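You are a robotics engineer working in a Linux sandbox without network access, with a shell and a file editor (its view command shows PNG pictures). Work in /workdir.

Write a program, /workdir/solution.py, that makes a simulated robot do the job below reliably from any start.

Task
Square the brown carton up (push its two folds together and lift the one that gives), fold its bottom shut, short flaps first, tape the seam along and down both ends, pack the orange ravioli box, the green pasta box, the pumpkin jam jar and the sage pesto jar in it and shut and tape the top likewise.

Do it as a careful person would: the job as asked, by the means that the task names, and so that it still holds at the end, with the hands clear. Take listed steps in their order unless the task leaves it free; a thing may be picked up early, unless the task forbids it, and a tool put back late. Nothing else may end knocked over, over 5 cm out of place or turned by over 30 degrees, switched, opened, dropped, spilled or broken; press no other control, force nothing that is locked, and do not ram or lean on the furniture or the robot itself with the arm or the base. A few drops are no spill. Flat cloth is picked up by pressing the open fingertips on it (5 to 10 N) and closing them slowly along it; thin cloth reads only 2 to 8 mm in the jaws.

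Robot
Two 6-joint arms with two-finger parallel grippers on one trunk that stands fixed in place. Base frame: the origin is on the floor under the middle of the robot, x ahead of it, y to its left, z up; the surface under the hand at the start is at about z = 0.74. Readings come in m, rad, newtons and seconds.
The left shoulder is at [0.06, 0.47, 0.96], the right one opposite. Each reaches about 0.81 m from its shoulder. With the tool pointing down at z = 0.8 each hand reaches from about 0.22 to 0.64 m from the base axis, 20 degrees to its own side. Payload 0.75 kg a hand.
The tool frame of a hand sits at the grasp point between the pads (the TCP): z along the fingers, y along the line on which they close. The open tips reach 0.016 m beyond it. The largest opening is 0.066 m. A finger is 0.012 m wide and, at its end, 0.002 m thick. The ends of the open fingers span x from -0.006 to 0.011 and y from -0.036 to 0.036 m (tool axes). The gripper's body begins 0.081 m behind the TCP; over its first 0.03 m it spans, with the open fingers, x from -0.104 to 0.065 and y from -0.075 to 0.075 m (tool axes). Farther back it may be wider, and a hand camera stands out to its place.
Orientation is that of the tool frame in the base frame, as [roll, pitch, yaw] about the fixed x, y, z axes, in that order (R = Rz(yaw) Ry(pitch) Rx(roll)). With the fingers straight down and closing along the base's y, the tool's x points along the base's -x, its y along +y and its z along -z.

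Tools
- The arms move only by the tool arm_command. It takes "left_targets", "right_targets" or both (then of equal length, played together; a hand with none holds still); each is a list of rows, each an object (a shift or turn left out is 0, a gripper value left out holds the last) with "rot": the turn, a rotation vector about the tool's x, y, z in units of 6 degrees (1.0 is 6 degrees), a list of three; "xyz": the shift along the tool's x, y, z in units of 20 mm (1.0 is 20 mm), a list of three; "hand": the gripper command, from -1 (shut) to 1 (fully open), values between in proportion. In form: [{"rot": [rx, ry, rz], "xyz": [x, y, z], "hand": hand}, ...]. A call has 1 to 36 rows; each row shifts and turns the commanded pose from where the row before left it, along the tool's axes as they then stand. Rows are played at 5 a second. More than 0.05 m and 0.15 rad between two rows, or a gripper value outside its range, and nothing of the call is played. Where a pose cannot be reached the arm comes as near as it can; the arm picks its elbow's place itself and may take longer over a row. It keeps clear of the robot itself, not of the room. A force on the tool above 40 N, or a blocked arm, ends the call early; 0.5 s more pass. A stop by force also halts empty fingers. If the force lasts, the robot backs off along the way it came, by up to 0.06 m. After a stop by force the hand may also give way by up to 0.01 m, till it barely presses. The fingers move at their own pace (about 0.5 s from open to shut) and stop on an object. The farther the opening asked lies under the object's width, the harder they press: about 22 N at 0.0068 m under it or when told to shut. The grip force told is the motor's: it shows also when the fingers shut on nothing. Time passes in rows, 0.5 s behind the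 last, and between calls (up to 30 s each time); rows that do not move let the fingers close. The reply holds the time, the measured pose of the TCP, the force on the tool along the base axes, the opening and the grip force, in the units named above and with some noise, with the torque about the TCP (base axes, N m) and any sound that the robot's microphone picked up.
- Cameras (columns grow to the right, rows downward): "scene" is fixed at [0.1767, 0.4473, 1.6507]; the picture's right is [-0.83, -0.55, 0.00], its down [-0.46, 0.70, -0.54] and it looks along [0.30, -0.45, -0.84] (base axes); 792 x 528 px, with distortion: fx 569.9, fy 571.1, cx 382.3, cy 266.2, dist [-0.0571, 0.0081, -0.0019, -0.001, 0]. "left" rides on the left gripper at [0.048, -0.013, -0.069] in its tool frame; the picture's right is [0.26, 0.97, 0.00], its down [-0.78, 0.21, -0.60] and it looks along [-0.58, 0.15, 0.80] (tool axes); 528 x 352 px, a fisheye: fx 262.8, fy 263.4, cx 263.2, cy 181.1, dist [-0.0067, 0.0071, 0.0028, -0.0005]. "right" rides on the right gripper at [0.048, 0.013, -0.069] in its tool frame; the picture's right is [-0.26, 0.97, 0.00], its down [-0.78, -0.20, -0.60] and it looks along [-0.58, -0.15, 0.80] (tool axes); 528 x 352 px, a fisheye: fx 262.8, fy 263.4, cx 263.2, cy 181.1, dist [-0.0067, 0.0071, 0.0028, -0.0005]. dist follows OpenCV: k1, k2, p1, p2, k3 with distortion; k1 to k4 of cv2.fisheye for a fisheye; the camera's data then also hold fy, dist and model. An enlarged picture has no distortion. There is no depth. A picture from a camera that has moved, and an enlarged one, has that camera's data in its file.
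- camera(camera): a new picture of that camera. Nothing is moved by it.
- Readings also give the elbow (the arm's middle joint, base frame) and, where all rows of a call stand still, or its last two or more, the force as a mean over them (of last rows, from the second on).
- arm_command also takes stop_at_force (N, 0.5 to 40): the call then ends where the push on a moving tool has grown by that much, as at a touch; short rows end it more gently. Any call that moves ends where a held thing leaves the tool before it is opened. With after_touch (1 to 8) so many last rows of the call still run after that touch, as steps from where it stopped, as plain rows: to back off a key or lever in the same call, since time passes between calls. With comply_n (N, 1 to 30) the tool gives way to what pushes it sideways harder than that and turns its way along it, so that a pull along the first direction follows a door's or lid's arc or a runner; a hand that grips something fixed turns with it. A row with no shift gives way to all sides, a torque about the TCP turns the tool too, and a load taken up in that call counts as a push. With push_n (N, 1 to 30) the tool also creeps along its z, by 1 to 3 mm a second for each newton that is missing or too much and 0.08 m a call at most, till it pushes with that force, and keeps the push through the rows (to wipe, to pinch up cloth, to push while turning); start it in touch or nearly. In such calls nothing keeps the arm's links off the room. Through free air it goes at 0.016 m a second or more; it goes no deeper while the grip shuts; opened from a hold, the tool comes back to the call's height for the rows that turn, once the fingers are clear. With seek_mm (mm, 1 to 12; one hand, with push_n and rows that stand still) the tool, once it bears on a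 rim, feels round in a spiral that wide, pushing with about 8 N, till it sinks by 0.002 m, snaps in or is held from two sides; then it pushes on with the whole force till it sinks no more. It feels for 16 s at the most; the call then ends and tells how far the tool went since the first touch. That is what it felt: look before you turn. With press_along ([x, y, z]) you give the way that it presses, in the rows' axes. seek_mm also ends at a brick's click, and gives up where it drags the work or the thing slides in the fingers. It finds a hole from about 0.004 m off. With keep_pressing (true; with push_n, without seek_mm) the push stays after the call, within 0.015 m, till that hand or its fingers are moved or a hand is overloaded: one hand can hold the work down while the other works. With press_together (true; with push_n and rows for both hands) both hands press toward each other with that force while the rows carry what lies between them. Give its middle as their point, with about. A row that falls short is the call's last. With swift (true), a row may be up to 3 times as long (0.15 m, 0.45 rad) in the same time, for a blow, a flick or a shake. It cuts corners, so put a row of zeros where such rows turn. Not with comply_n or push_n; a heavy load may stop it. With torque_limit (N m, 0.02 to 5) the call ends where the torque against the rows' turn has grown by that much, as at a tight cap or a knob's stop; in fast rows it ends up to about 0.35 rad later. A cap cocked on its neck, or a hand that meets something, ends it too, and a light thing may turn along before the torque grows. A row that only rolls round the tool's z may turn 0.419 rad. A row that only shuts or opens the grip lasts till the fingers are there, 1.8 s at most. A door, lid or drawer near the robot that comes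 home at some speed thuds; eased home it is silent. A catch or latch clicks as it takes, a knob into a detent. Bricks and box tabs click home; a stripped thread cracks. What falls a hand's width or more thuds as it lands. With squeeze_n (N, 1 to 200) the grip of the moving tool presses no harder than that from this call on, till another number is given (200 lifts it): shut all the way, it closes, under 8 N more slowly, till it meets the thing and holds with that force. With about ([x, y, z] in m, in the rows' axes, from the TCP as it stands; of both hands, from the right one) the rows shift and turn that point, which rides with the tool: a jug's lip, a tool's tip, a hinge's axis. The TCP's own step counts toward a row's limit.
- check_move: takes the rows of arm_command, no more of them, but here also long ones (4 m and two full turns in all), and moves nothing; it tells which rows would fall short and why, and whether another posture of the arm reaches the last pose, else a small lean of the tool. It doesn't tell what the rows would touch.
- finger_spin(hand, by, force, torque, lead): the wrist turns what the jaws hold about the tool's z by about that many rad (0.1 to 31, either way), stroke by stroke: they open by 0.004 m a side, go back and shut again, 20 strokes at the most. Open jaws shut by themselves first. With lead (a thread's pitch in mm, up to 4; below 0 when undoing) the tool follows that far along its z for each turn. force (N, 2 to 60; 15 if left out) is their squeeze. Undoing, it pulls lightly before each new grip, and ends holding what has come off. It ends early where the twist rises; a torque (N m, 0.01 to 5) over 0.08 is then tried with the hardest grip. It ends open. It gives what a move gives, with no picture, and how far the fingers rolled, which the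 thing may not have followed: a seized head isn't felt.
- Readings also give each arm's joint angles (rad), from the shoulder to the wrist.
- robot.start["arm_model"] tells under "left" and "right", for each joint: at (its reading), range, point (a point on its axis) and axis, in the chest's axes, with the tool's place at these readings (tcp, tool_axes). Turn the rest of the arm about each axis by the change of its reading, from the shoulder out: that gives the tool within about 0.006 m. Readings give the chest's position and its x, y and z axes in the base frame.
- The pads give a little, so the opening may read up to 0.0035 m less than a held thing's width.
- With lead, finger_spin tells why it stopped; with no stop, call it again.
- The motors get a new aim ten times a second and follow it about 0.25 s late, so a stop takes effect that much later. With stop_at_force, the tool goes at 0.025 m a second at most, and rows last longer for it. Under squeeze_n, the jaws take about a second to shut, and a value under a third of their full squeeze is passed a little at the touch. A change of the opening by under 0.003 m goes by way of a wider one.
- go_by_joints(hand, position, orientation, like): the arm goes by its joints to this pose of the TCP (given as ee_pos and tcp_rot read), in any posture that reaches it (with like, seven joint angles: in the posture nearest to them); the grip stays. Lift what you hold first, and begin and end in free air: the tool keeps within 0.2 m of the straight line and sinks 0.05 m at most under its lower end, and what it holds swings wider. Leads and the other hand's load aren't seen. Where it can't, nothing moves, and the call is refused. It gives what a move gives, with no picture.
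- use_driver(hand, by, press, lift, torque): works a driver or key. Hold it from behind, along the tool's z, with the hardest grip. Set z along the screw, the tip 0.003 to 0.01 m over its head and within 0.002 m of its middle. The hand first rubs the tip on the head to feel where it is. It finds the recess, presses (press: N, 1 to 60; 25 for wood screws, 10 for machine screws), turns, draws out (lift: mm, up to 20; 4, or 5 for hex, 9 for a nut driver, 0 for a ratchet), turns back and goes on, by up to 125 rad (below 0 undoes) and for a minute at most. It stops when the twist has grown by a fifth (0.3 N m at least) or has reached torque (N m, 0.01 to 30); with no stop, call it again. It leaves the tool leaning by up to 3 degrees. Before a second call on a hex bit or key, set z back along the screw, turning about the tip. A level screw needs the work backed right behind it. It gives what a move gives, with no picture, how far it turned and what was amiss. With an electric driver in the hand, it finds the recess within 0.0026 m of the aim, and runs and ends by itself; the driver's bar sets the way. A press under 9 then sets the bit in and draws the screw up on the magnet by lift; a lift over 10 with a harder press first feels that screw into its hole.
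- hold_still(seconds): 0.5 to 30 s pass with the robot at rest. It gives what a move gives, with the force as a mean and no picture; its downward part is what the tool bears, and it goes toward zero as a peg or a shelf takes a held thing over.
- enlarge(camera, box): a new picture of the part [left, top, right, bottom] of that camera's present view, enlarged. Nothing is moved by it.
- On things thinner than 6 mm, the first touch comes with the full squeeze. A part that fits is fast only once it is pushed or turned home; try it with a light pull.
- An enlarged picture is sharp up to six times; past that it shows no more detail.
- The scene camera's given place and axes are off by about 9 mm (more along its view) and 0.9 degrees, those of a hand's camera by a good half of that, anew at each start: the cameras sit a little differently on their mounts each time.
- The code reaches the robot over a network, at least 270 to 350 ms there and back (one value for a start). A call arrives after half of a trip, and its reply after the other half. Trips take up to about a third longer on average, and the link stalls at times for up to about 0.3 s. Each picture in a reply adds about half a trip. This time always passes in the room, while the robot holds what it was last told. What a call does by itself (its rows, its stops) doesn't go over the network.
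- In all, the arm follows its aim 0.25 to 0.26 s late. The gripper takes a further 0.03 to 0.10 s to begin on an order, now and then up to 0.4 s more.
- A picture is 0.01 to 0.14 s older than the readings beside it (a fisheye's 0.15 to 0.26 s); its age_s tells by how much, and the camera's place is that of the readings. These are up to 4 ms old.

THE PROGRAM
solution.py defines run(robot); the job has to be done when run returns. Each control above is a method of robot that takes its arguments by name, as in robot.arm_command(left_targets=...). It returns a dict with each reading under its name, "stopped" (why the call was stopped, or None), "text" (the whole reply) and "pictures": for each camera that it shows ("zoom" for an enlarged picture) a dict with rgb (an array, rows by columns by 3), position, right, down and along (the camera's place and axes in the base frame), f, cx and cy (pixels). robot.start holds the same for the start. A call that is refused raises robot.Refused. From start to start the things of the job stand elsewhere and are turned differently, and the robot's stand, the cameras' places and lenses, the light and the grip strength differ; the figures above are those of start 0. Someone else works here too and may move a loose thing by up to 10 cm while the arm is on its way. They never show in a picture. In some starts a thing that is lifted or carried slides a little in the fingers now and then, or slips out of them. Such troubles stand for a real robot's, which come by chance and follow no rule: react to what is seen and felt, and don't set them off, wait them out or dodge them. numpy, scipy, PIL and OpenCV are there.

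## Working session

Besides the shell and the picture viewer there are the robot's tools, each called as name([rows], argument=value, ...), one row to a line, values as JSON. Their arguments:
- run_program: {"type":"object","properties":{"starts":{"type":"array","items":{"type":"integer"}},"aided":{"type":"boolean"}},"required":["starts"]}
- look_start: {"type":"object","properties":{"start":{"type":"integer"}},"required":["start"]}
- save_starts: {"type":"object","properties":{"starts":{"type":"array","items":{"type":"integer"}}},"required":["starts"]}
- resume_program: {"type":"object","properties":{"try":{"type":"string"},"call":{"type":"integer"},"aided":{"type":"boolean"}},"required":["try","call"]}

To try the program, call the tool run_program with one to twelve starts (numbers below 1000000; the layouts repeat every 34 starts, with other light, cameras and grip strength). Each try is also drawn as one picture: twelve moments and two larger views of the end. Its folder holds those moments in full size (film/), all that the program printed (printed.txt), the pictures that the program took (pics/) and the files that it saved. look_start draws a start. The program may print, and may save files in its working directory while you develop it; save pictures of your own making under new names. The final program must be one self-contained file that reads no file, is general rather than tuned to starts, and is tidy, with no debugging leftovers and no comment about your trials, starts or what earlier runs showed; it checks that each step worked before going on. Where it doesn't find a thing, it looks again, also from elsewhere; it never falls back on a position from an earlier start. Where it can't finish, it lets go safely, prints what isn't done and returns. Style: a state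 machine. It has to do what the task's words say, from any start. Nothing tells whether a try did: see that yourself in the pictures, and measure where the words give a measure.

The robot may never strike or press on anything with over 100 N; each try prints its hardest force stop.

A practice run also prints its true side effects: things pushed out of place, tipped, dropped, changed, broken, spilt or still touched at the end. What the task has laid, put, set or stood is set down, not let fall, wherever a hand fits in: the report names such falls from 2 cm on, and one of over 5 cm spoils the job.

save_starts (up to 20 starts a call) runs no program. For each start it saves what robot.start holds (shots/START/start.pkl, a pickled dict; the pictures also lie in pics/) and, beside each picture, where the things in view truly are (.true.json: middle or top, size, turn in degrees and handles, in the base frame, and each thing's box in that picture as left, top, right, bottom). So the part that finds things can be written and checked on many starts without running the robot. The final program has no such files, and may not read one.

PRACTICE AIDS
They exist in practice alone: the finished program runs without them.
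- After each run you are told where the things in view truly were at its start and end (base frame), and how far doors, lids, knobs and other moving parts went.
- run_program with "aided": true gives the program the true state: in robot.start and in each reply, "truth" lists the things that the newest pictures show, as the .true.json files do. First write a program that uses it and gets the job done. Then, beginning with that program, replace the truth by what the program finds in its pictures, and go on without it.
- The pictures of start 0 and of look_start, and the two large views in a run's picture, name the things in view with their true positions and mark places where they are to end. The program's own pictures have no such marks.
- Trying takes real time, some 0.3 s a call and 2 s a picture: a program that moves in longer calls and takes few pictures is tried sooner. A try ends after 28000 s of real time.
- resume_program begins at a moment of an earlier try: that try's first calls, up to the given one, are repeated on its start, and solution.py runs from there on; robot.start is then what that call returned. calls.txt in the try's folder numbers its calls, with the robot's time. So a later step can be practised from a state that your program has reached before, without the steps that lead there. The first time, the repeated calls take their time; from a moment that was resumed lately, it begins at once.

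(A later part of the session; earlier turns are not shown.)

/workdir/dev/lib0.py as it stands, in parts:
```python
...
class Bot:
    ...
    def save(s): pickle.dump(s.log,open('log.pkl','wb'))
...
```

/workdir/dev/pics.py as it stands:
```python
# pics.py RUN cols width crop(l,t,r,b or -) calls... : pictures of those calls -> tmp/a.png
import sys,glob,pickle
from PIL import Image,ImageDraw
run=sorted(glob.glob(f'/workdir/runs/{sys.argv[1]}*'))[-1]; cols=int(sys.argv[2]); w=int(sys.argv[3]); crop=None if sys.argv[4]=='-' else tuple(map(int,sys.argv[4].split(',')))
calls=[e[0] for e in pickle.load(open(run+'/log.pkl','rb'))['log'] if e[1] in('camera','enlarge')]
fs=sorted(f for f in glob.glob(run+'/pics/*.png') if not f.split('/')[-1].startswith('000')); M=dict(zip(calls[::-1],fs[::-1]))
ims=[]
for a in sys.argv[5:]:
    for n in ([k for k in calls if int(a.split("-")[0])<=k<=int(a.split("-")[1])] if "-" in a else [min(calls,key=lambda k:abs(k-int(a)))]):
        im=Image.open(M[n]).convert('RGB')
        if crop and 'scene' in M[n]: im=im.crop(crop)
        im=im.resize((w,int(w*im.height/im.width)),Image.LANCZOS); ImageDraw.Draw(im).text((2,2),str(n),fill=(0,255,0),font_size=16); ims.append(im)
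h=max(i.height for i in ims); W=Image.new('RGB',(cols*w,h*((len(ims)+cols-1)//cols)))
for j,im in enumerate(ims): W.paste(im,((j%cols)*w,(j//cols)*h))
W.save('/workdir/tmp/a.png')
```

run_program(starts=[0,5,9,14,19,23,24,27], aided=true)

```text
start 0: the program ran to its end; ended at 179 s after 55 calls; force stops 0; side effects: none; picture: runs/053_start0/film.png
truly, at the start (base frame, m): brown carton middle [0.499, -0.138, 0.742], turned -97.0 degrees; orange ravioli box middle [0.463, 0.136, 0.768], turned 169.0 degrees; brown carton inside top [0.455, -0.132, 0.818], turned -97.0 degrees; green pasta box middle [0.481, 0.229, 0.768], turned 169.0 degrees; pumpkin jam jar middle [0.548, 0.323, 0.772], turned 169.0 degrees; sage pesto jar middle [0.454, 0.342, 0.772], turned 169.0 degrees; gift board middle [0.483, 0.239, 0.744], turned 169.0 degrees; brown carton left bottom flap middle [0.419, -0.092, 0.748], turned to 0.0 degrees (shut 90.0, open 0.0); brown carton front bottom flap middle [0.411, -0.127, 0.742], turned to 0.0 degrees (shut 90.0, open 0.0); brown carton back bottom flap middle [0.392, -0.275, 0.751], turned to 0.0 degrees (shut 90.0, open 0.0); brown carton left wall middle [0.503, -0.103, 0.748], turned to 2.0 degrees (shut 90.0, open 0.0); brown carton back wall middle [0.481, -0.286, 0.751], turned to 178.0 degrees (shut 90.0, open 0.0); brown carton left top flap middle [0.588, -0.113, 0.748], turned to 0.0 degrees (shut 90.0, open 0.0); brown carton front top flap middle [0.587, -0.148, 0.742], turned to 0.0 degrees (shut 90.0, open 0.0); brown carton back top flap middle [0.569, -0.297, 0.751], turned to 0.0 degrees (shut 90.0, open 0.0)
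truly, at the end (base frame, m): brown carton middle [0.47, -0.124, 0.742], turned -86.0 degrees; orange ravioli box middle [0.463, 0.136, 0.768], turned 169.0 degrees; brown carton inside top [0.426, -0.127, 0.818], turned -86.0 degrees; green pasta box middle [0.481, 0.229, 0.768], turned 169.0 degrees; pumpkin jam jar middle [0.548, 0.323, 0.772], turned 169.0 degrees; sage pesto jar middle [0.454, 0.342, 0.772], turned 169.0 degrees; brown carton left bottom flap middle [0.383, -0.094, 0.748], turned to 0.0 degrees (shut 90.0, open 0.0); brown carton back bottom flap middle [0.392, -0.279, 0.751], turned to 0.0 degrees (shut 90.0, open 0.0); brown carton left wall middle [0.468, -0.089, 0.748], turned to 2.0 degrees (shut 90.0, open 0.0); brown carton front bottom flap middle [0.382, -0.13, 0.742], turned to 0.2 degrees (shut 90.0, open 0.0); brown carton back wall middle [0.48, -0.273, 0.751], turned to 178.0 degrees (shut 90.0, open 0.0); brown carton left top flap middle [0.553, -0.083, 0.748], turned to 0.0 degrees (shut 90.0, open 0.0); gift board middle [0.483, 0.239, 0.744], turned 169.0 degrees
truly, parts that move: brown carton left bottom flap turns from 90 (shut) to 0 (open) degrees: 0 at the start, 0 to 0 on the way, 0 at the end; brown carton front bottom flap turns from 90 (shut) to 0 (open) degrees: 0 at the start, 0 to 0.2 on the way, 0.2 at the end; brown carton back bottom flap turns from 90 (shut) to 0 (open) degrees: 0 at the start, 0 to 0 on the way, 0 at the end; brown carton left wall turns from 90 (shut) to 0 (open) degrees: 2 at the start, 2 to 2 on the way, 2 at the end; brown carton back wall turns from 90 (shut) to 0 (open) degrees: 178 at the start, 178 to 178 on the way, 178 at the end; brown carton left top flap turns from 90 (shut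) to 0 (open) degrees: 0 at the start, 0 to 0 on the way, 0 at the end; brown carton front top flap turns from 90 (shut) to 0 (open) degrees: 0 at the start, 0 to 0.1 on the way, 0.1 at the end; brown carton back top flap turns from 90 (shut) to 0 (open) degrees: 0 at the start, 0 to 0 on the way, 0 at the end

start 5: the program ran to its end; ended at 1512 s after 859 calls; force stops 1, the hardest at 42 N; side effects: none; picture: runs/053_start5/film.png
truly, at the start (base frame, m): brown carton middle [0.338, -0.119, 0.742], turned -107.0 degrees; orange ravioli box middle [0.347, 0.359, 0.768], turned 3.0 degrees; brown carton inside top [0.295, -0.106, 0.818], turned -107.0 degrees; green pasta box middle [0.352, 0.264, 0.768], turned 3.0 degrees; pumpkin jam jar middle [0.311, 0.157, 0.772], turned 3.0 degrees; sage pesto jar middle [0.407, 0.162, 0.772], turned 3.0 degrees; gift board middle [0.353, 0.254, 0.744], turned 3.0 degrees; brown carton left bottom flap middle [0.267, -0.06, 0.748], turned to 0.0 degrees (shut 90.0, open 0.0); brown carton left wall middle [0.348, -0.085, 0.748], turned to 2.0 degrees (shut 90.0, open 0.0); brown carton front bottom flap middle [0.253, -0.093, 0.742], turned to 0.0 degrees (shut 90.0, open 0.0); brown carton left top flap middle [0.429, -0.11, 0.748], turned to 0.0 degrees (shut 90.0, open 0.0); brown carton front top flap middle [0.423, -0.145, 0.742], turned to 0.0 degrees (shut 90.0, open 0.0); brown carton back bottom flap middle [0.209, -0.236, 0.751], turned to 0.0 degrees (shut 90.0, open 0.0); brown carton back wall middle [0.294, -0.262, 0.751], turned to 178.0 degrees (shut 90.0, open 0.0); brown carton back top flap middle [0.379, -0.288, 0.751], turned to 0.0 degrees (shut 90.0, open 0.0)
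truly, at the end (base frame, m): brown carton middle [0.414, -0.06, 0.792], turned -38.0 degrees; green pasta box middle [0.42, -0.175, 0.767], turned 52.0 degrees; sage pesto jar middle [0.346, -0.149, 0.767], turned 26.0 degrees; brown carton back top flap middle [0.332, -0.164, 0.874], turned to 34.5 degrees (shut 90.0, open 0.0); brown carton left top flap middle [0.308, -0.076, 0.841], turned to 86.8 degrees (shut 90.0, open 0.0); brown carton front top flap middle [0.396, -0.084, 0.867], turned to 51.1 degrees (shut 90.0, open 0.0); brown carton left wall middle [0.278, -0.052, 0.792], turned to 90.2 degrees (shut 90.0, open 0.0); brown carton back wall middle [0.319, -0.181, 0.792], turned to 89.8 degrees (shut 90.0, open 0.0); brown carton right top flap middle [0.425, -0.166, 0.841], turned to 87.3 degrees (shut 90.0, open 0.0); brown carton right bottom flap middle [0.425, -0.166, 0.745], turned to 89.7 degrees (shut 90.0, open 0.0); gift board middle [0.353, 0.254, 0.744], turned 3.0 degrees
truly, parts that move: brown carton left bottom flap turns from 90 (shut) to 0 (open) degrees: 0 at the start, 0 to 140 on the way, 89.7 at the end; brown carton left wall turns from 90 (shut) to 0 (open) degrees: 2 at the start, 2 to 135 on the way, 90.2 at the end; brown carton front bottom flap turns from 90 (shut) to 0 (open) degrees: 0 at the start, -1.7 to 90.3 on the way, 90 at the end; brown carton left top flap turns from 90 (shut) to 0 (open) degrees: 0 at the start, -1.1 to 132.2 on the way, 86.8 at the end; brown carton front top flap turns from 90 (shut) to 0 (open) degrees: 0 at the start, -94.5 to 90.6 on the way, 51.1 at the end; brown carton back bottom flap turns from 90 (shut) to 0 (open) degrees: 0 at the start, -8.4 to 90.3 on the way, 90 at the end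; brown carton back wall turns from 90 (shut) to 0 (open) degrees: 178 at the start, 45 to 178 on the way, 89.8 at the end; brown carton back top flap turns from 90 (shut) to 0 (open) degrees: 0 at the start, -117.2 to 82.9 on the way, 34.5 at the end

start 9: the program ran to its end; ended at 722 s after 389 calls; force stops 8, the hardest at 40 N; side effects: pc gun on the floor; pc carton right is still touched; pc carton left is still touched; picture: runs/053_start9/film.png
truly, at the start (base frame, m): brown carton middle [0.432, -0.074, 0.742], turned -103.0 degrees; orange ravioli box middle [0.586, 0.259, 0.768], turned -73.0 degrees; brown carton inside top [0.389, -0.064, 0.818], turned -103.0 degrees; green pasta box middle [0.495, 0.231, 0.768], turned -73.0 degrees; pumpkin jam jar middle [0.38, 0.245, 0.772], turned -73.0 degrees; sage pesto jar middle [0.409, 0.154, 0.772], turned -73.0 degrees; brown carton left bottom flap middle [0.357, -0.021, 0.748], turned to 0.0 degrees (shut 90.0, open 0.0); brown carton front bottom flap middle [0.346, -0.054, 0.742], turned to 0.0 degrees (shut 90.0, open 0.0); brown carton left wall middle [0.44, -0.04, 0.748], turned to 2.0 degrees (shut 90.0, open 0.0); brown carton back bottom flap middle [0.312, -0.2, 0.751], turned to 0.0 degrees (shut 90.0, open 0.0); brown carton left top flap middle [0.523, -0.059, 0.748], turned to 0.0 degrees (shut 90.0, open 0.0); brown carton back wall middle [0.399, -0.22, 0.751], turned to 178.0 degrees (shut 90.0, open 0.0); brown carton front top flap middle [0.519, -0.094, 0.742], turned to 0.0 degrees (shut 90.0, open 0.0); brown carton right bottom flap middle [0.308, -0.235, 0.744], turned to -0.0 degrees (shut 90.0, open 0.0); brown carton right wall middle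 [0.391, -0.255, 0.744], turned to 2.0 degrees (shut 90.0, open 0.0); gift board middle [0.485, 0.228, 0.744], turned -73.0 degrees
truly, at the end (base frame, m): brown carton middle [0.366, -0.205, 0.9], turned -87.0 degrees; orange ravioli box middle [0.586, 0.259, 0.768], turned -73.0 degrees; green pasta box middle [0.495, 0.231, 0.768], turned -73.0 degrees; pumpkin jam jar middle [0.38, 0.245, 0.772], turned -73.0 degrees; sage pesto jar middle [0.409, 0.154, 0.772], turned -73.0 degrees; brown carton right wall middle [0.373, -0.313, 0.82], turned to 90.9 degrees (shut 90.0, open 0.0); brown carton left wall middle [0.362, -0.089, 0.827], turned to 90.9 degrees (shut 90.0, open 0.0); brown carton right bottom flap middle [0.421, -0.272, 0.823], turned to 86.0 degrees (shut 90.0, open 0.0); brown carton left bottom flap middle [0.414, -0.125, 0.826], turned to 85.9 degrees (shut 90.0, open 0.0); brown carton left top flap middle [0.278, -0.093, 0.825], turned to -0.5 degrees (shut 90.0, open 0.0); brown carton right top flap middle [0.288, -0.317, 0.818], turned to 0.0 degrees (shut 90.0, open 0.0); brown carton front bottom flap middle [0.451, -0.2, 0.884], turned to 28.6 degrees (shut 90.0, open 0.0); brown carton back bottom flap middle [0.453, -0.194, 0.766], turned to 27.5 degrees (shut 90.0, open 0.0); brown carton back wall middle [0.369, -0.197, 0.747], turned to 89.1 degrees (shut 90.0, open 0.0); brown carton front top flap middle [0.278, -0.209, 0.899], turned to -1.0 degrees (shut 90.0, open 0.0); brown carton back top flap middle [0.281, -0.201, 0.745], turned to 0.9 degrees (shut 90.0, open 0.0)
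truly, parts that move: brown carton left bottom flap turns from 90 (shut) to 0 (open) degrees: 0 at the start, 0 to 136.8 on the way, 85.9 at the end; brown carton front bottom flap turns from 90 (shut) to 0 (open) degrees: 0 at the start, -2.2 to 90.3 on the way, 28.6 at the end; brown carton left wall turns from 90 (shut) to 0 (open) degrees: 2 at the start, 2 to 135 on the way, 90.9 at the end; brown carton back bottom flap turns from 90 (shut) to 0 (open) degrees: 0 at the start, -9 to 40.4 on the way, 27.5 at the end; brown carton left top flap turns from 90 (shut) to 0 (open) degrees: 0 at the start, -0.6 to 0 on the way, -0.5 at the end; brown carton back wall turns from 90 (shut) to 0 (open) degrees: 178 at the start, 45 to 178 on the way, 89.1 at the end; brown carton front top flap turns from 90 (shut) to 0 (open) degrees: 0 at the start, -12.9 to 4.4 on the way, -1 at the end; brown carton right bottom flap turns from 90 (shut) to 0 (open) degrees: -0 at the start, -0 to 141.8 on the way, 86 at the end

start 14: the program ran to its end; ended at 169 s after 43 calls; force stops 0; side effects: none; picture: runs/053_start14/film.png
truly, at the start (base frame, m): brown carton middle [0.369, -0.03, 0.742], turned -72.0 degrees; orange ravioli box middle [0.518, 0.282, 0.768], turned -83.0 degrees; brown carton inside top [0.327, -0.044, 0.818], turned -72.0 degrees; green pasta box middle [0.424, 0.271, 0.768], turned -83.0 degrees; pumpkin jam jar middle [0.314, 0.306, 0.772], turned -83.0 degrees; sage pesto jar middle [0.325, 0.211, 0.772], turned -83.0 degrees; gift board middle [0.414, 0.27, 0.744], turned -83.0 degrees; brown carton left wall middle [0.358, 0.004, 0.748], turned to 2.0 degrees (shut 90.0, open 0.0); brown carton left bottom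 flap middle [0.278, -0.023, 0.748], turned to 0.0 degrees (shut 90.0, open 0.0); brown carton front bottom flap middle [0.285, -0.058, 0.742], turned to 0.0 degrees (shut 90.0, open 0.0); brown carton left top flap middle [0.439, 0.031, 0.748], turned to 0.0 degrees (shut 90.0, open 0.0); brown carton front top flap middle [0.454, -0.002, 0.742], turned to 0.0 degrees (shut 90.0, open 0.0); brown carton back wall middle [0.417, -0.172, 0.751], turned to 178.0 degrees (shut 90.0, open 0.0); brown carton back bottom flap middle [0.332, -0.2, 0.751], turned to 0.0 degrees (shut 90.0, open 0.0); brown carton back top flap middle [0.501, -0.144, 0.751], turned to 0.0 degrees (shut 90.0, open 0.0); brown carton right bottom flap middle [0.347, -0.232, 0.744], turned to -0.0 degrees (shut 90.0, open 0.0)
truly, at the end (base frame, m): brown carton middle [0.368, -0.024, 0.742], turned -72.0 degrees; orange ravioli box middle [0.518, 0.282, 0.768], turned -83.0 degrees; brown carton inside top [0.326, -0.038, 0.818], turned -72.0 degrees; green pasta box middle [0.424, 0.271, 0.768], turned -83.0 degrees; pumpkin jam jar middle [0.314, 0.306, 0.772], turned -83.0 degrees; sage pesto jar middle [0.325, 0.211, 0.772], turned -83.0 degrees; brown carton back bottom flap middle [0.329, -0.194, 0.751], turned to 0.0 degrees (shut 90.0, open 0.0); brown carton right bottom flap middle [0.343, -0.226, 0.744], turned to -0.0 degrees (shut 90.0, open 0.0); brown carton left bottom flap middle [0.276, -0.017, 0.748], turned to 0.0 degrees (shut 90.0, open 0.0); brown carton left wall middle [0.357, 0.009, 0.748], turned to 2.0 degrees (shut 90.0, open 0.0); brown carton front bottom flap middle [0.283, -0.051, 0.742], turned to 0.0 degrees (shut 90.0, open 0.0); brown carton back wall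 middle [0.414, -0.167, 0.751], turned to 178.0 degrees (shut 90.0, open 0.0); brown carton left top flap middle [0.438, 0.035, 0.748], turned to 0.0 degrees (shut 90.0, open 0.0); brown carton front top flap middle [0.453, 0.003, 0.742], turned to 0.0 degrees (shut 90.0, open 0.0); gift board middle [0.414, 0.27, 0.744], turned -83.0 degrees
truly, parts that move: brown carton left wall turns from 90 (shut) to 0 (open) degrees: 2 at the start, 2 to 2 on the way, 2 at the end; brown carton left bottom flap turns from 90 (shut) to 0 (open) degrees: 0 at the start, 0 to 0 on the way, 0 at the end; brown carton front bottom flap turns from 90 (shut) to 0 (open) degrees: 0 at the start, 0 to 0 on the way, 0 at the end; brown carton left top flap turns from 90 (shut) to 0 (open) degrees: 0 at the start, 0 to 0 on the way, 0 at the end; brown carton front top flap turns from 90 (shut) to 0 (open) degrees: 0 at the start, 0 to 0 on the way, 0 at the end; brown carton back wall turns from 90 (shut) to 0 (open) degrees: 178 at the start, 178 to 178 on the way, 178 at the end; brown carton back bottom flap turns from 90 (shut) to 0 (open) degrees: 0 at the start, 0 to 0 on the way, 0 at the end; brown carton back top flap turns from 90 (shut) to 0 (open) degrees: 0 at the start, 0 to 0 on the way, 0 at the end

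start 19: the program crashed; ended at 5 s after 5 calls; force stops 0; side effects: none; picture: runs/053_start19/film.png
truly, at the start (base frame, m): orange ravioli box middle [0.523, 0.003, 0.768], turned -165.0 degrees; brown carton inside top [0.402, -0.194, 0.818], turned -115.0 degrees; green pasta box middle [0.499, 0.095, 0.768], turned -165.0 degrees; pumpkin jam jar middle [0.518, 0.209, 0.772], turned -165.0 degrees; sage pesto jar middle [0.425, 0.184, 0.772], turned -165.0 degrees; gift board middle [0.496, 0.105, 0.744], turned -165.0 degrees; brown carton left bottom flap middle [0.38, -0.146, 0.748], turned to 0.0 degrees (shut 90.0, open 0.0); brown carton front bottom flap middle [0.362, -0.176, 0.742], turned to 0.0 degrees (shut 90.0, open 0.0); brown carton left wall middle [0.457, -0.181, 0.748], turned to 2.0 degrees (shut 90.0, open 0.0); brown carton back bottom flap middle [0.299, -0.312, 0.751], turned to 0.0 degrees (shut 90.0, open 0.0); brown carton right bottom flap middle [0.287, -0.345, 0.744], turned to -0.0 degrees (shut 90.0, open 0.0); brown carton back wall middle [0.379, -0.349, 0.751], turned to 178.0 degrees (shut 90.0, open 0.0); brown carton left top flap middle [0.534, -0.217, 0.748], turned to 0.0 degrees (shut 90.0, open 0.0); brown carton right wall middle [0.364, -0.381, 0.744], turned to 2.0 degrees (shut 90.0, open 0.0); brown carton front top flap middle [0.523, -0.251, 0.742], turned to 0.0 degrees (shut 90.0, open 0.0); brown carton back top flap middle [0.46, -0.387, 0.751], turned to 0.0 degrees (shut 90.0, open 0.0)
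truly, at the end (base frame, m): orange ravioli box middle [0.523, 0.003, 0.768], turned -165.0 degrees; brown carton inside top [0.402, -0.194, 0.818], turned -115.0 degrees; green pasta box middle [0.499, 0.095, 0.768], turned -165.0 degrees; pumpkin jam jar middle [0.518, 0.209, 0.772], turned -165.0 degrees; sage pesto jar middle [0.425, 0.184, 0.772], turned -165.0 degrees; brown carton back bottom flap middle [0.299, -0.312, 0.751], turned to 0.0 degrees (shut 90.0, open 0.0); brown carton left bottom flap middle [0.38, -0.146, 0.748], turned to 0.0 degrees (shut 90.0, open 0.0); brown carton right bottom flap middle [0.287, -0.345, 0.744], turned to -0.0 degrees (shut 90.0, open 0.0); brown carton back wall middle [0.379, -0.349, 0.751], turned to 178.0 degrees (shut 90.0, open 0.0); brown carton front bottom flap middle [0.362, -0.176, 0.742], turned to 0.0 degrees (shut 90.0, open 0.0); brown carton right wall middle [0.364, -0.381, 0.744], turned to 2.0 degrees (shut 90.0, open 0.0); gift board middle [0.496, 0.105, 0.744], turned -165.0 degrees; brown carton left wall middle [0.457, -0.181, 0.748], turned to 2.0 degrees (shut 90.0, open 0.0)
truly, parts that move: brown carton left bottom flap turns from 90 (shut) to 0 (open) degrees: 0 at the start, 0 to 0 on the way, 0 at the end; brown carton front bottom flap turns from 90 (shut) to 0 (open) degrees: 0 at the start, 0 to 0 on the way, 0 at the end; brown carton left wall turns from 90 (shut) to 0 (open) degrees: 2 at the start, 2 to 2 on the way, 2 at the end; brown carton back bottom flap turns from 90 (shut) to 0 (open) degrees: 0 at the start, 0 to 0 on the way, 0 at the end; brown carton right bottom flap turns from 90 (shut) to 0 (open) degrees: -0 at the start, -0 to -0 on the way, -0 at the end;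 brown carton back wall turns from 90 (shut) to 0 (open) degrees: 178 at the start, 178 to 178 on the way, 178 at the end; brown carton left top flap turns from 90 (shut) to 0 (open) degrees: 0 at the start, 0 to 0 on the way, 0 at the end; brown carton right wall turns from 90 (shut) to 0 (open) degrees: 2 at the start, 2 to 2 on the way, 2 at the end
Traceback (most recent call last):
  File "solution.py", line 1347, in run
    SNAP.append((COUNT[0],job.state,memory(job))); was=job.state; job.step(); SHOWGOODS[0]=0
                                                                  ~~~~~~~~^^
  File "solution.py", line 686, in step
    self.state = getattr(self, self.state)()
                 ~~~~~~~~~~~~~~~~~~~~~~~~~^^
  File "solution.py", line 702, in survey
    self.flat = self.eyes.flat_carton(Place([0.41, -0.2, TABLE], 0))
                ~~~~~~~~~~~~~~~~~~~~~^^^^^^^^^^^^^^^^^^^^^^^^^^^^^^^
  File "solution.py", line 459, in flat_carton
    self.look(guess.middle,guess.middle,distance=0.52); t=SEEN['brown carton']; p=Place(at_height(t['centre'],TABLE),t['yaw']+90); return Place(p.point(0,-0.075),p.yaw)
                                                          ~~~~^^^^^^^^^^^^^^^^
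KeyError: 'brown carton'

start 23: the program ran to its end; ended at 188 s after 57 calls; force stops 1, the hardest at 40 N; side effects: none; picture: runs/053_start23/film.png
truly, at the start (base frame, m): brown carton middle [0.331, -0.264, 0.742], turned -72.0 degrees; orange ravioli box middle [0.318, 0.152, 0.768], turned 77.0 degrees; brown carton inside top [0.289, -0.278, 0.818], turned -72.0 degrees; green pasta box middle [0.411, 0.131, 0.768], turned 77.0 degrees; pumpkin jam jar middle [0.502, 0.06, 0.772], turned 77.0 degrees; sage pesto jar middle [0.524, 0.154, 0.772], turned 77.0 degrees; gift board middle [0.42, 0.129, 0.744], turned 77.0 degrees; brown carton back top flap middle [0.463, -0.378, 0.751], turned to 0.0 degrees (shut 90.0, open 0.0); brown carton back wall middle [0.379, -0.406, 0.751], turned to 178.0 degrees (shut 90.0, open 0.0); brown carton front top flap middle [0.415, -0.235, 0.742], turned to 0.0 degrees (shut 90.0, open 0.0); brown carton left top flap middle [0.401, -0.203, 0.748], turned to 0.0 degrees (shut 90.0, open 0.0); brown carton left wall middle [0.32, -0.23, 0.748], turned to 2.0 degrees (shut 90.0, open 0.0); brown carton back bottom flap middle [0.295, -0.434, 0.751], turned to 0.0 degrees (shut 90.0, open 0.0); brown carton front bottom flap middle [0.247, -0.292, 0.742], turned to 0.0 degrees (shut 90.0, open 0.0); brown carton left bottom flap middle [0.24, -0.257, 0.748], turned to 0.0 degrees (shut 90.0, open 0.0); carton leaflet middle [0.701, -0.276, 0.873], turned -108.0 degrees
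truly, at the end (base frame, m): brown carton middle [0.313, -0.159, 0.742], turned -76.0 degrees; orange ravioli box middle [0.318, 0.152, 0.768], turned 77.0 degrees; brown carton inside top [0.27, -0.17, 0.818], turned -76.0 degrees; green pasta box middle [0.411, 0.131, 0.768], turned 77.0 degrees; pumpkin jam jar middle [0.502, 0.06, 0.772], turned 77.0 degrees; sage pesto jar middle [0.524, 0.154, 0.772], turned 77.0 degrees; brown carton left bottom flap middle [0.222, -0.143, 0.766], turned to 0.9 degrees (shut 90.0, open 0.0); brown carton left wall middle [0.304, -0.122, 0.766], turned to 16.1 degrees (shut 90.0, open 0.0); brown carton left top flap middle [0.386, -0.102, 0.766], turned to 0.0 degrees (shut 90.0, open 0.0); brown carton back bottom flap middle [0.262, -0.321, 0.787], turned to 0.0 degrees (shut 90.0, open 0.0); brown carton front bottom flap middle [0.227, -0.181, 0.742], turned to 0.1 degrees (shut 90.0, open 0.0); brown carton back wall middle [0.348, -0.299, 0.787], turned to 163.9 degrees (shut 90.0, open 0.0); brown carton front top flap middle [0.4, -0.138, 0.742], turned to 0.3 degrees (shut 90.0, open 0.0); brown carton back top flap middle [0.434, -0.278, 0.787], turned to 0.0 degrees (shut 90.0, open 0.0); gift board middle [0.42, 0.129, 0.744], turned 77.0 degrees
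truly, parts that move: brown carton back top flap turns from 90 (shut) to 0 (open) degrees: 0 at the start, 0 to 0 on the way, 0 at the end; brown carton back wall turns from 90 (shut) to 0 (open) degrees: 178 at the start, 127.4 to 178 on the way, 163.9 at the end; brown carton front top flap turns from 90 (shut) to 0 (open) degrees: 0 at the start, 0 to 0.3 on the way, 0.3 at the end; brown carton left top flap turns from 90 (shut) to 0 (open) degrees: 0 at the start, 0 to 0 on the way, 0 at the end; brown carton left wall turns from 90 (shut) to 0 (open) degrees: 2 at the start, 2 to 52.6 on the way, 16.1 at the end; brown carton back bottom flap turns from 90 (shut) to 0 (open) degrees: 0 at the start, 0 to 0 on the way, 0 at the end; brown carton front bottom flap turns from 90 (shut) to 0 (open) degrees: 0 at the start, -0.4 to 0.1 on the way, 0.1 at the end; brown carton left bottom flap turns from 90 (shut) to 0 (open) degrees: 0 at the start, 0 to 2.5 on the way, 0.9 at the end

start 24: the program ran to its end; ended at 949 s after 538 calls; force stops 5, the hardest at 40 N; side effects: none; picture: runs/053_start24/film.png
truly, at the start (base frame, m): brown carton middle [0.453, -0.134, 0.742], turned -60.0 degrees; orange ravioli box middle [0.436, 0.112, 0.768], turned 100.0 degrees; brown carton inside top [0.414, -0.156, 0.818], turned -60.0 degrees; green pasta box middle [0.529, 0.128, 0.768], turned 100.0 degrees; pumpkin jam jar middle [0.641, 0.099, 0.772], turned 100.0 degrees; sage pesto jar middle [0.624, 0.194, 0.772], turned 100.0 degrees; gift board middle [0.539, 0.13, 0.744], turned 100.0 degrees; brown carton left bottom flap middle [0.362, -0.146, 0.748], turned to 0.0 degrees (shut 90.0, open 0.0); brown carton front bottom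 flap middle [0.376, -0.178, 0.742], turned to 0.0 degrees (shut 90.0, open 0.0); brown carton left wall middle [0.436, -0.104, 0.748], turned to 2.0 degrees (shut 90.0, open 0.0); brown carton left top flap middle [0.509, -0.062, 0.748], turned to 0.0 degrees (shut 90.0, open 0.0); brown carton front top flap middle [0.53, -0.09, 0.742], turned to 0.0 degrees (shut 90.0, open 0.0); brown carton back bottom flap middle [0.45, -0.308, 0.751], turned to 0.0 degrees (shut 90.0, open 0.0); brown carton back wall middle [0.527, -0.264, 0.751], turned to 178.0 degrees (shut 90.0, open 0.0); brown carton right bottom flap middle [0.471, -0.337, 0.744], turned to -0.0 degrees (shut 90.0, open 0.0); brown carton right wall middle [0.545, -0.295, 0.744], turned to 2.0 degrees (shut 90.0, open 0.0)
truly, at the end (base frame, m): brown carton middle [0.553, -0.227, 0.792], turned -86.0 degrees; orange ravioli box middle [0.475, -0.02, 0.766], turned -173.0 degrees; brown carton inside top [0.477, -0.232, 0.748], turned -86.0 degrees; green pasta box middle [0.529, 0.128, 0.768], turned 100.0 degrees; pumpkin jam jar middle [0.641, 0.099, 0.772], turned 100.0 degrees; sage pesto jar middle [0.624, 0.194, 0.772], turned 100.0 degrees; brown carton back top flap middle [0.378, -0.238, 0.875], turned to -35.3 degrees (shut 90.0, open 0.0); brown carton right top flap middle [0.485, -0.343, 0.877], turned to -0.0 degrees (shut 90.0, open 0.0); brown carton back wall middle [0.4, -0.236, 0.793], turned to 89.5 degrees (shut 90.0, open 0.0); brown carton left top flap middle [0.469, -0.119, 0.877], turned to -1.0 degrees (shut 90.0, open 0.0); brown carton right wall middle [0.485, -0.343, 0.793], turned to 90.5 degrees (shut 90.0, open 0.0); brown carton front top flap middle [0.586,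 -0.224, 0.863], turned to -57.8 degrees (shut 90.0, open 0.0); brown carton back bottom flap middle [0.438, -0.234, 0.742], turned to 89.9 degrees (shut 90.0, open 0.0); brown carton left wall middle [0.468, -0.12, 0.793], turned to 90.5 degrees (shut 90.0, open 0.0); brown carton right bottom flap middle [0.482, -0.305, 0.746], turned to 89.7 degrees (shut 90.0, open 0.0); brown carton left bottom flap middle [0.471, -0.158, 0.746], turned to 89.7 degrees (shut 90.0, open 0.0)
truly, parts that move: brown carton left bottom flap turns from 90 (shut) to 0 (open) degrees: 0 at the start, 0 to 142.1 on the way, 89.7 at the end; brown carton front bottom flap turns from 90 (shut) to 0 (open) degrees: 0 at the start, -2.1 to 90.4 on the way, 89.9 at the end; brown carton left wall turns from 90 (shut) to 0 (open) degrees: 2 at the start, 2 to 135 on the way, 90.5 at the end; brown carton left top flap turns from 90 (shut) to 0 (open) degrees: 0 at the start, -1.3 to 9.6 on the way, -1 at the end; brown carton front top flap turns from 90 (shut) to 0 (open) degrees: 0 at the start, -100.9 to 5 on the way, -57.8 at the end; brown carton back bottom flap turns from 90 (shut) to 0 (open) degrees: 0 at the start, -7.5 to 90.3 on the way, 89.9 at the end; brown carton back wall turns from 90 (shut) to 0 (open) degrees: 178 at the start, 45 to 178 on the way, 89.5 at the end; brown carton right bottom flap turns from 90 (shut) to 0 (open) degrees: -0 at the start, -0 to 138.9 on the way, 89.7 at the end

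start 27: the program ran to its end; ended at 1025 s after 587 calls; force stops 4, the hardest at 46 N; side effects: pc carton back bottom is still touched; picture: runs/053_start27/film.png
truly, at the start (base frame, m): brown carton middle [0.404, -0.111, 0.742], turned -95.0 degrees; orange ravioli box middle [0.455, 0.133, 0.768], turned 97.0 degrees; brown carton inside top [0.36, -0.107, 0.818], turned -95.0 degrees; green pasta box middle [0.55, 0.144, 0.768], turned 97.0 degrees; pumpkin jam jar middle [0.66, 0.11, 0.772], turned 97.0 degrees; sage pesto jar middle [0.648, 0.205, 0.772], turned 97.0 degrees; brown carton left bottom flap middle [0.323, -0.068, 0.748], turned to 0.0 degrees (shut 90.0, open 0.0); brown carton front bottom flap middle [0.316, -0.103, 0.742], turned to 0.0 degrees (shut 90.0, open 0.0); gift board middle [0.56, 0.146, 0.744], turned 97.0 degrees; brown carton left wall middle [0.407, -0.076, 0.748], turned to 2.0 degrees (shut 90.0, open 0.0); brown carton back bottom flap middle [0.302, -0.252, 0.751], turned to 0.0 degrees (shut 90.0, open 0.0); brown carton back wall middle [0.39, -0.261, 0.751], turned to 178.0 degrees (shut 90.0, open 0.0); brown carton right bottom flap middle [0.302, -0.288, 0.744], turned to -0.0 degrees (shut 90.0, open 0.0); brown carton left top flap middle [0.492, -0.084, 0.748], turned to 0.0 degrees (shut 90.0, open 0.0); brown carton front top flap middle [0.493, -0.119, 0.742], turned to 0.0 degrees (shut 90.0, open 0.0); brown carton right wall middle [0.387, -0.296, 0.744], turned to 2.0 degrees (shut 90.0, open 0.0)
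truly, at the end (base frame, m): brown carton middle [0.605, -0.406, 0.919], turned 2.0 degrees; orange ravioli box middle [0.369, -0.145, 0.76], turned 7.0 degrees; brown carton inside top [0.598, -0.321, 0.941], turned 2.0 degrees; green pasta box middle [0.386, -0.287, 0.76], turned 9.0 degrees; pumpkin jam jar middle [0.416, -0.214, 0.764], turned 15.0 degrees; sage pesto jar middle [0.346, -0.224, 0.764], turned -13.0 degrees; brown carton left wall middle [0.497, -0.336, 0.878], turned to 89.2 degrees (shut 90.0, open 0.0); brown carton left bottom flap middle [0.526, -0.323, 0.93], turned to 89.7 degrees (shut 90.0, open 0.0); brown carton back wall middle [0.609, -0.258, 0.879], turned to 90.8 degrees (shut 90.0, open 0.0); brown carton back bottom flap middle [0.599, -0.282, 0.937], turned to 90.0 degrees (shut 90.0, open 0.0); brown carton left top flap middle [0.514, -0.358, 0.797], turned to 0.6 degrees (shut 90.0, open 0.0); brown carton back top flap middle [0.626, -0.283, 0.796], turned to 3.3 degrees (shut 90.0, open 0.0); brown carton front bottom flap middle [0.596, -0.356, 0.958], turned to 88.9 degrees (shut 90.0, open 0.0); brown carton front top flap middle [0.622, -0.429, 0.835], turned to -0.1 degrees (shut 90.0, open 0.0); gift board middle [0.56, 0.146, 0.744], turned 97.0 degrees; red tape gun middle [0.43, -0.533, 0.769], turned 3.0 degrees
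truly, parts that move: brown carton left bottom flap turns from 90 (shut) to 0 (open) degrees: 0 at the start, 0 to 137.1 on the way, 89.7 at the end; brown carton front bottom flap turns from 90 (shut) to 0 (open) degrees: 0 at the start, -1.9 to 90.3 on the way, 88.9 at the end; brown carton left wall turns from 90 (shut) to 0 (open) degrees: 2 at the start, 2 to 132.5 on the way, 89.2 at the end; brown carton back bottom flap turns from 90 (shut) to 0 (open) degrees: 0 at the start, -7.7 to 90.3 on the way, 90 at the end; brown carton back wall turns from 90 (shut) to 0 (open) degrees: 178 at the start, 47.5 to 178 on the way, 90.8 at the end; brown carton right bottom flap turns from 90 (shut) to 0 (open) degrees: -0 at the start, -0 to 138.3 on the way, 89.9 at the end; brown carton left top flap turns from 90 (shut) to 0 (open) degrees: 0 at the start, 0 to 0.6 on the way, 0.6 at the end; brown carton front top flap turns from 90 (shut) to 0 (open) degrees: 0 at the start, -5 to 4.1 on the way, -0.1 at the end
```

```bash
cd /workdir && for s in 0 14 23; do ./o 053_start$s . 26 170; done; ls runs/053_start0
```

```text
--- runs/053_start0
[9] goal [-30 15 0] 12.0 | ? t0 e [-1 0 3] [0 1 -4]
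[21] missed [8 0 0] -2.0 lw=2 | [468 -198 746] 3 t0 e [-3 -1 7] [0 -4 5]
[32] span 21.0 [2 2 1] [0 9 0] [-7 20 1] [9 -14 -5] lw=2 | [473 -180 746] 2 t0 e [2 2 1] [0 9 0]
[34] given 41 90 [-4 4 -0] [-0 0 -6] lw=2 | [475 -196 747] 5 t1 e [-7 -13 5] [-7 27 0]
[36] mid lw=2 | [475 -198 746] 4 t0 e [-3 -5 -3] [3 2 3]
[39] deep 159 lw=2 | [475 -198 746] 4 t0 e [-3 -5 6] [2 2 6]
[46] back lw=2 | [475 -198 746] 4 t0 e [1 -2 9] [1 -2 0]
[48] left off lw=2 | [475 -198 746] 4 t0 e [-1 -1 -6] [1 -1 0]
== square_up done [50] 172s lw=2 | [475 -198 746] 4 t0
 carton [475 -198 746] 4 off [18 -69 -72] 1 lw=2 
TROUBLE carton height
--- runs/053_start14
[20] span 28.0 [4 -5 3] [-18 34 6] [0 0 -4] [-1 -2 -4] lw=2 | [390 -96 746] 18 t0 e [4 -5 3] [-18 34 6]
[22] given 37 88 [1 0 -3] [0 -0 -6] lw=2 | [391 -96 746] 18 t0 e [5 -7 5] [-20 32 -2]
[24] mid lw=2 | [391 -96 746] 18 t0 e [0 -2 0] [3 4 2]
[27] deep 158 lw=2 | [391 -96 746] 18 t0 e [-1 -3 0] [1 3 4]
[34] back lw=2 | [391 -96 746] 18 t0 e [2 0 2] [2 -2 0]
[36] left off lw=2 | [391 -96 746] 18 t0 e [2 0 0] [2 -1 1]
== square_up done [38] 160s lw=2 | [391 -96 746] 18 t0
 carton [391 -96 746] 18 off [20 -67 -72] 0 lw=2 
TROUBLE carton height
--- runs/053_start23
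[9] goal [-30 30 0] 0 | [355 -335 746] 18 t0 e [-1 0 4] [2 2 -2]
[21] missed [6 1 0] 0 lw=2 | [330 -304 746] 18 t0 e [-1 0 4] [0 -1 2]
[30] span 10.0 [0 0 0] [-3 -5 3] [-5 17 12] [8 -22 -3] lw=3 | [328 -296 748] 17 t0 e [0 0 0] [-3 -5 3]
[32] given 9 89 [-4 11 1] [1 -7 -6] lbf=2 lw=27 | [328 -290 792] 17 t4 e [3 -4 1] [-7 2 -1]
[34] given 14 95 [-3 13 0] [5 -9 -5] lbf=2 lw=36 | [328 -290 796] 17 t2 e [5 -6 2] [-8 5 0]
[36] given 22 102 [-3 15 -2] [8 -10 -1] lbf=2 lw=43 | [328 -288 800] 17 t2 e [8 -8 3] [-11 10 2]
 ! 37 [] stopped in row 8 (left hand): the force on the tool passed its limit at 40 N (the readings
[38] mid lbf=2 lw=52 | [332 -269 805] 17 t1 e [0 0 0] [0 0 0]
[41] deep 163 lw=16 | [330 -229 764] 14 t0 e [0 -2 1] [-3 0 -2]
[48] back lw=16 | [330 -229 764] 14 t0 e [2 -4 8] [1 -4 -1]
[50] left off lw=16 | [330 -229 764] 14 t0 e [0 0 -2] [1 -4 0]
== square_up done [52] 178s lw=16 | [330 -229 764] 14 t0
 carton [330 -229 764] 14 off [17 5 -54] -4 lw=16 
TROUBLE carton height
calls.txt
film
film.png
log.pkl
out.txt
pics
printed.txt
solution.py
```

```bash
cd /workdir && cat dev/log.py; python3 dev/log.py 053_start14 10 21; python3 dev/log.py 053_start0 22 34;  python3 dev/log.py 053_start23 30 38
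```

```text
# log.py RUNDIR from to : calls with tips, forces, stretch
import sys,glob,pickle,numpy as np
from scipy.spatial.transform import Rotation as R
run=sorted(glob.glob(f'/workdir/runs/{sys.argv[1]}*'))[-1]; a,b=map(int,sys.argv[2:4]); hs=sys.argv[4:] or ['left','right']
for n,c,k,r,A in pickle.load(open(run+'/log.pkl','rb'))['log']:
    if a<=n<=b and c not in('camera','enlarge'):
        s=f'{n}'
        for h in hs:
            p=np.array(r[h+'_ee_pos']); M=R.from_euler('xyz',r[h+'_tcp_rot']).as_matrix(); w=p-0.1997*M[:,2]-[0.06,0.47 if h=='left' else -0.47,0.96]
            s+=f" | {(A[h][1]*1000).round().astype(int)} e{((A[h][1]-A[h][0])*1000).round().astype(int)} F{np.round(r[h+'_force']).astype(int)} s{np.linalg.norm(w)*1000:.0f}"
        print(' '.join(s.split()),(r['stopped'] or '')[:70])
10 | [333 92 918] e[ 3 4 -2] F[-6 7 0] s434 | [ 451 -289 922] e[-4 5 2] F[-9 -3 -1] s462 
11 | [332 88 753] e[1 0 1] F[ 2 -3 3] s402 | [ 455 -287 751] e[ 0 7 -1] F[1 0 3] s433 
12 | [332 89 750] e[ 1 1 -2] F[-1 2 3] s401 | [ 451 -293 746] e[-4 1 -6] F[5 3 0] s429 
13 | [331 89 750] e[ 0 1 -2] F[-2 2 3] s401 | [ 452 -295 746] e[-3 -1 -6] F[-3 0 0] s429 
14 | [329 90 742] e[-1 2 2] F[-5 7 12] s401 | [ 456 -296 744] e[ 1 -1 4] F[-2 0 4] s429 
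15 | [329 90 741] e[0 0 0] F[ 7 -7 1] s400 | [ 456 -300 749] e[ 0 -4 1] F[ 1 1 -7] s429 
16 | [329 90 741] e[0 0 0] F[ 6 -7 -1] s400 | [ 451 -281 750] e[ 2 -4 2] F[ 6 1 -3] s429 
17 | [329 91 742] e[-1 0 0] F[ 6 -7 0] s400 | [ 445 -265 750] e[-2 4 3] F[-4 -2 -2] s430 
18 | [333 86 744] e[ 4 -5 2] F[ 0 2 -3] s399 | [ 440 -254 751] e[-7 15 4] F[-5 -2 -2] s430 
19 | [333 85 744] e[ 4 -5 3] F[ 0 0 -4] s400 | [ 429 -235 753] e[-18 34 6] F[-1 -2 -4] s431 
21 | [334 83 746] e[ 5 -7 5] F[ 1 0 -3] s400 | [ 411 -189 835] e[-20 32 -2] F[ 0 0 -6] s444 
22 | [460 3 926] e[2 2 6] F[-15 17 -5] s585 | [ 478 -398 915] e[ 0 3 -5] F[-10 1 -1] s455 
23 | [460 3 753] e[2 2 1] F[ 4 -4 3] s559 | [ 476 -401 753] e[-2 0 1] F[3 0 3] s419 
24 | [456 4 747] e[-1 3 -5] F[-12 12 4] s559 | [ 474 -400 748] e[-4 1 -4] F[-8 -1 4] s419 
25 | [456 2 748] e[-1 1 -4] F[-1 3 2] s560 | [ 478 -400 751] e[ 0 1 -1] F[-11 -1 2] s422 
26 | [457 1 745] e[0 0 5] F[-6 9 11] s561 | [ 479 -396 744] e[0 5 4] F[-9 3 12] s423 
27 | [455 2 746] e[-3 1 1] F[1 1 0] s562 | [ 476 -393 745] e[-3 2 -2] F[ 0 -1 -6] s423 
28 | [455 2 746] e[-2 1 1] F[ 4 -4 -1] s562 | [ 477 -383 746] e[-1 2 -1] F[-4 -1 -2] s423 
29 | [455 2 746] e[-2 1 1] F[ 5 -3 -1] s562 | [ 478 -373 747] e[0 4 0] F[-3 -2 -2] s424 
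30 | [456 0 746] e[-2 -1 1] F[-10 18 2] s561 | [ 479 -371 747] e[1 5 0] F[ 6 -10 -4] s424 
31 | [460 3 746] e[2 2 1] F[-7 20 1] s562 | [ 478 -368 747] e[0 9 0] F[ 9 -14 -5] s424 
33 | [451 -12 750] e[ -7 -13 5] F[-4 4 0] s563 | [ 470 -330 836] e[-7 27 0] F[ 0 0 -6] s433 
31 | [ 272 -118 744] e[ 3 -4 1] F[-4 11 1] s549 | [ 378 -464 833] e[-7 2 -1] F[ 1 -7 -6] s355 
33 | [ 275 -119 745] e[ 5 -6 2] F[-3 13 0] s549 | [ 376 -461 839] e[-8 5 0] F[ 5 -9 -5] s356 
35 | [ 278 -122 746] e[ 8 -8 3] F[-3 15 -2] s549 | [ 373 -454 846] e[-11 10 2] F[ 8 -10 -1] s356 
37 | [ 278 -112 746] e[ -6 32 -109] F[-5 14 2] s545 | [ 376 -423 863] e[ 10 -27 -6] F[ 1 -2 3] s348 stopped in row 8 (left hand): the force on the tool passed its limit a
```

```bash
cd /workdir && python3 dev/pics.py 053_start0 2 700 - 32 34 && cp tmp/a.png tmp/b.png && python3 dev/pics.py 053_start14 2 700 - 20 22 && cp tmp/a.png tmp/c.png && python3 dev/pics.py 053_start23 2 700 - 36 38 && python3 -c "
from PIL import Image
I=[Image.open(f'tmp/{k}.png') for k in 'bca']; W=Image.new('RGB',(1400,sum(i.height for i in I))); y=0
for i in I: W.paste(i,(0,y)); y+=i.height
W.save('tmp/a.png')"
```

```text
(no output)
```

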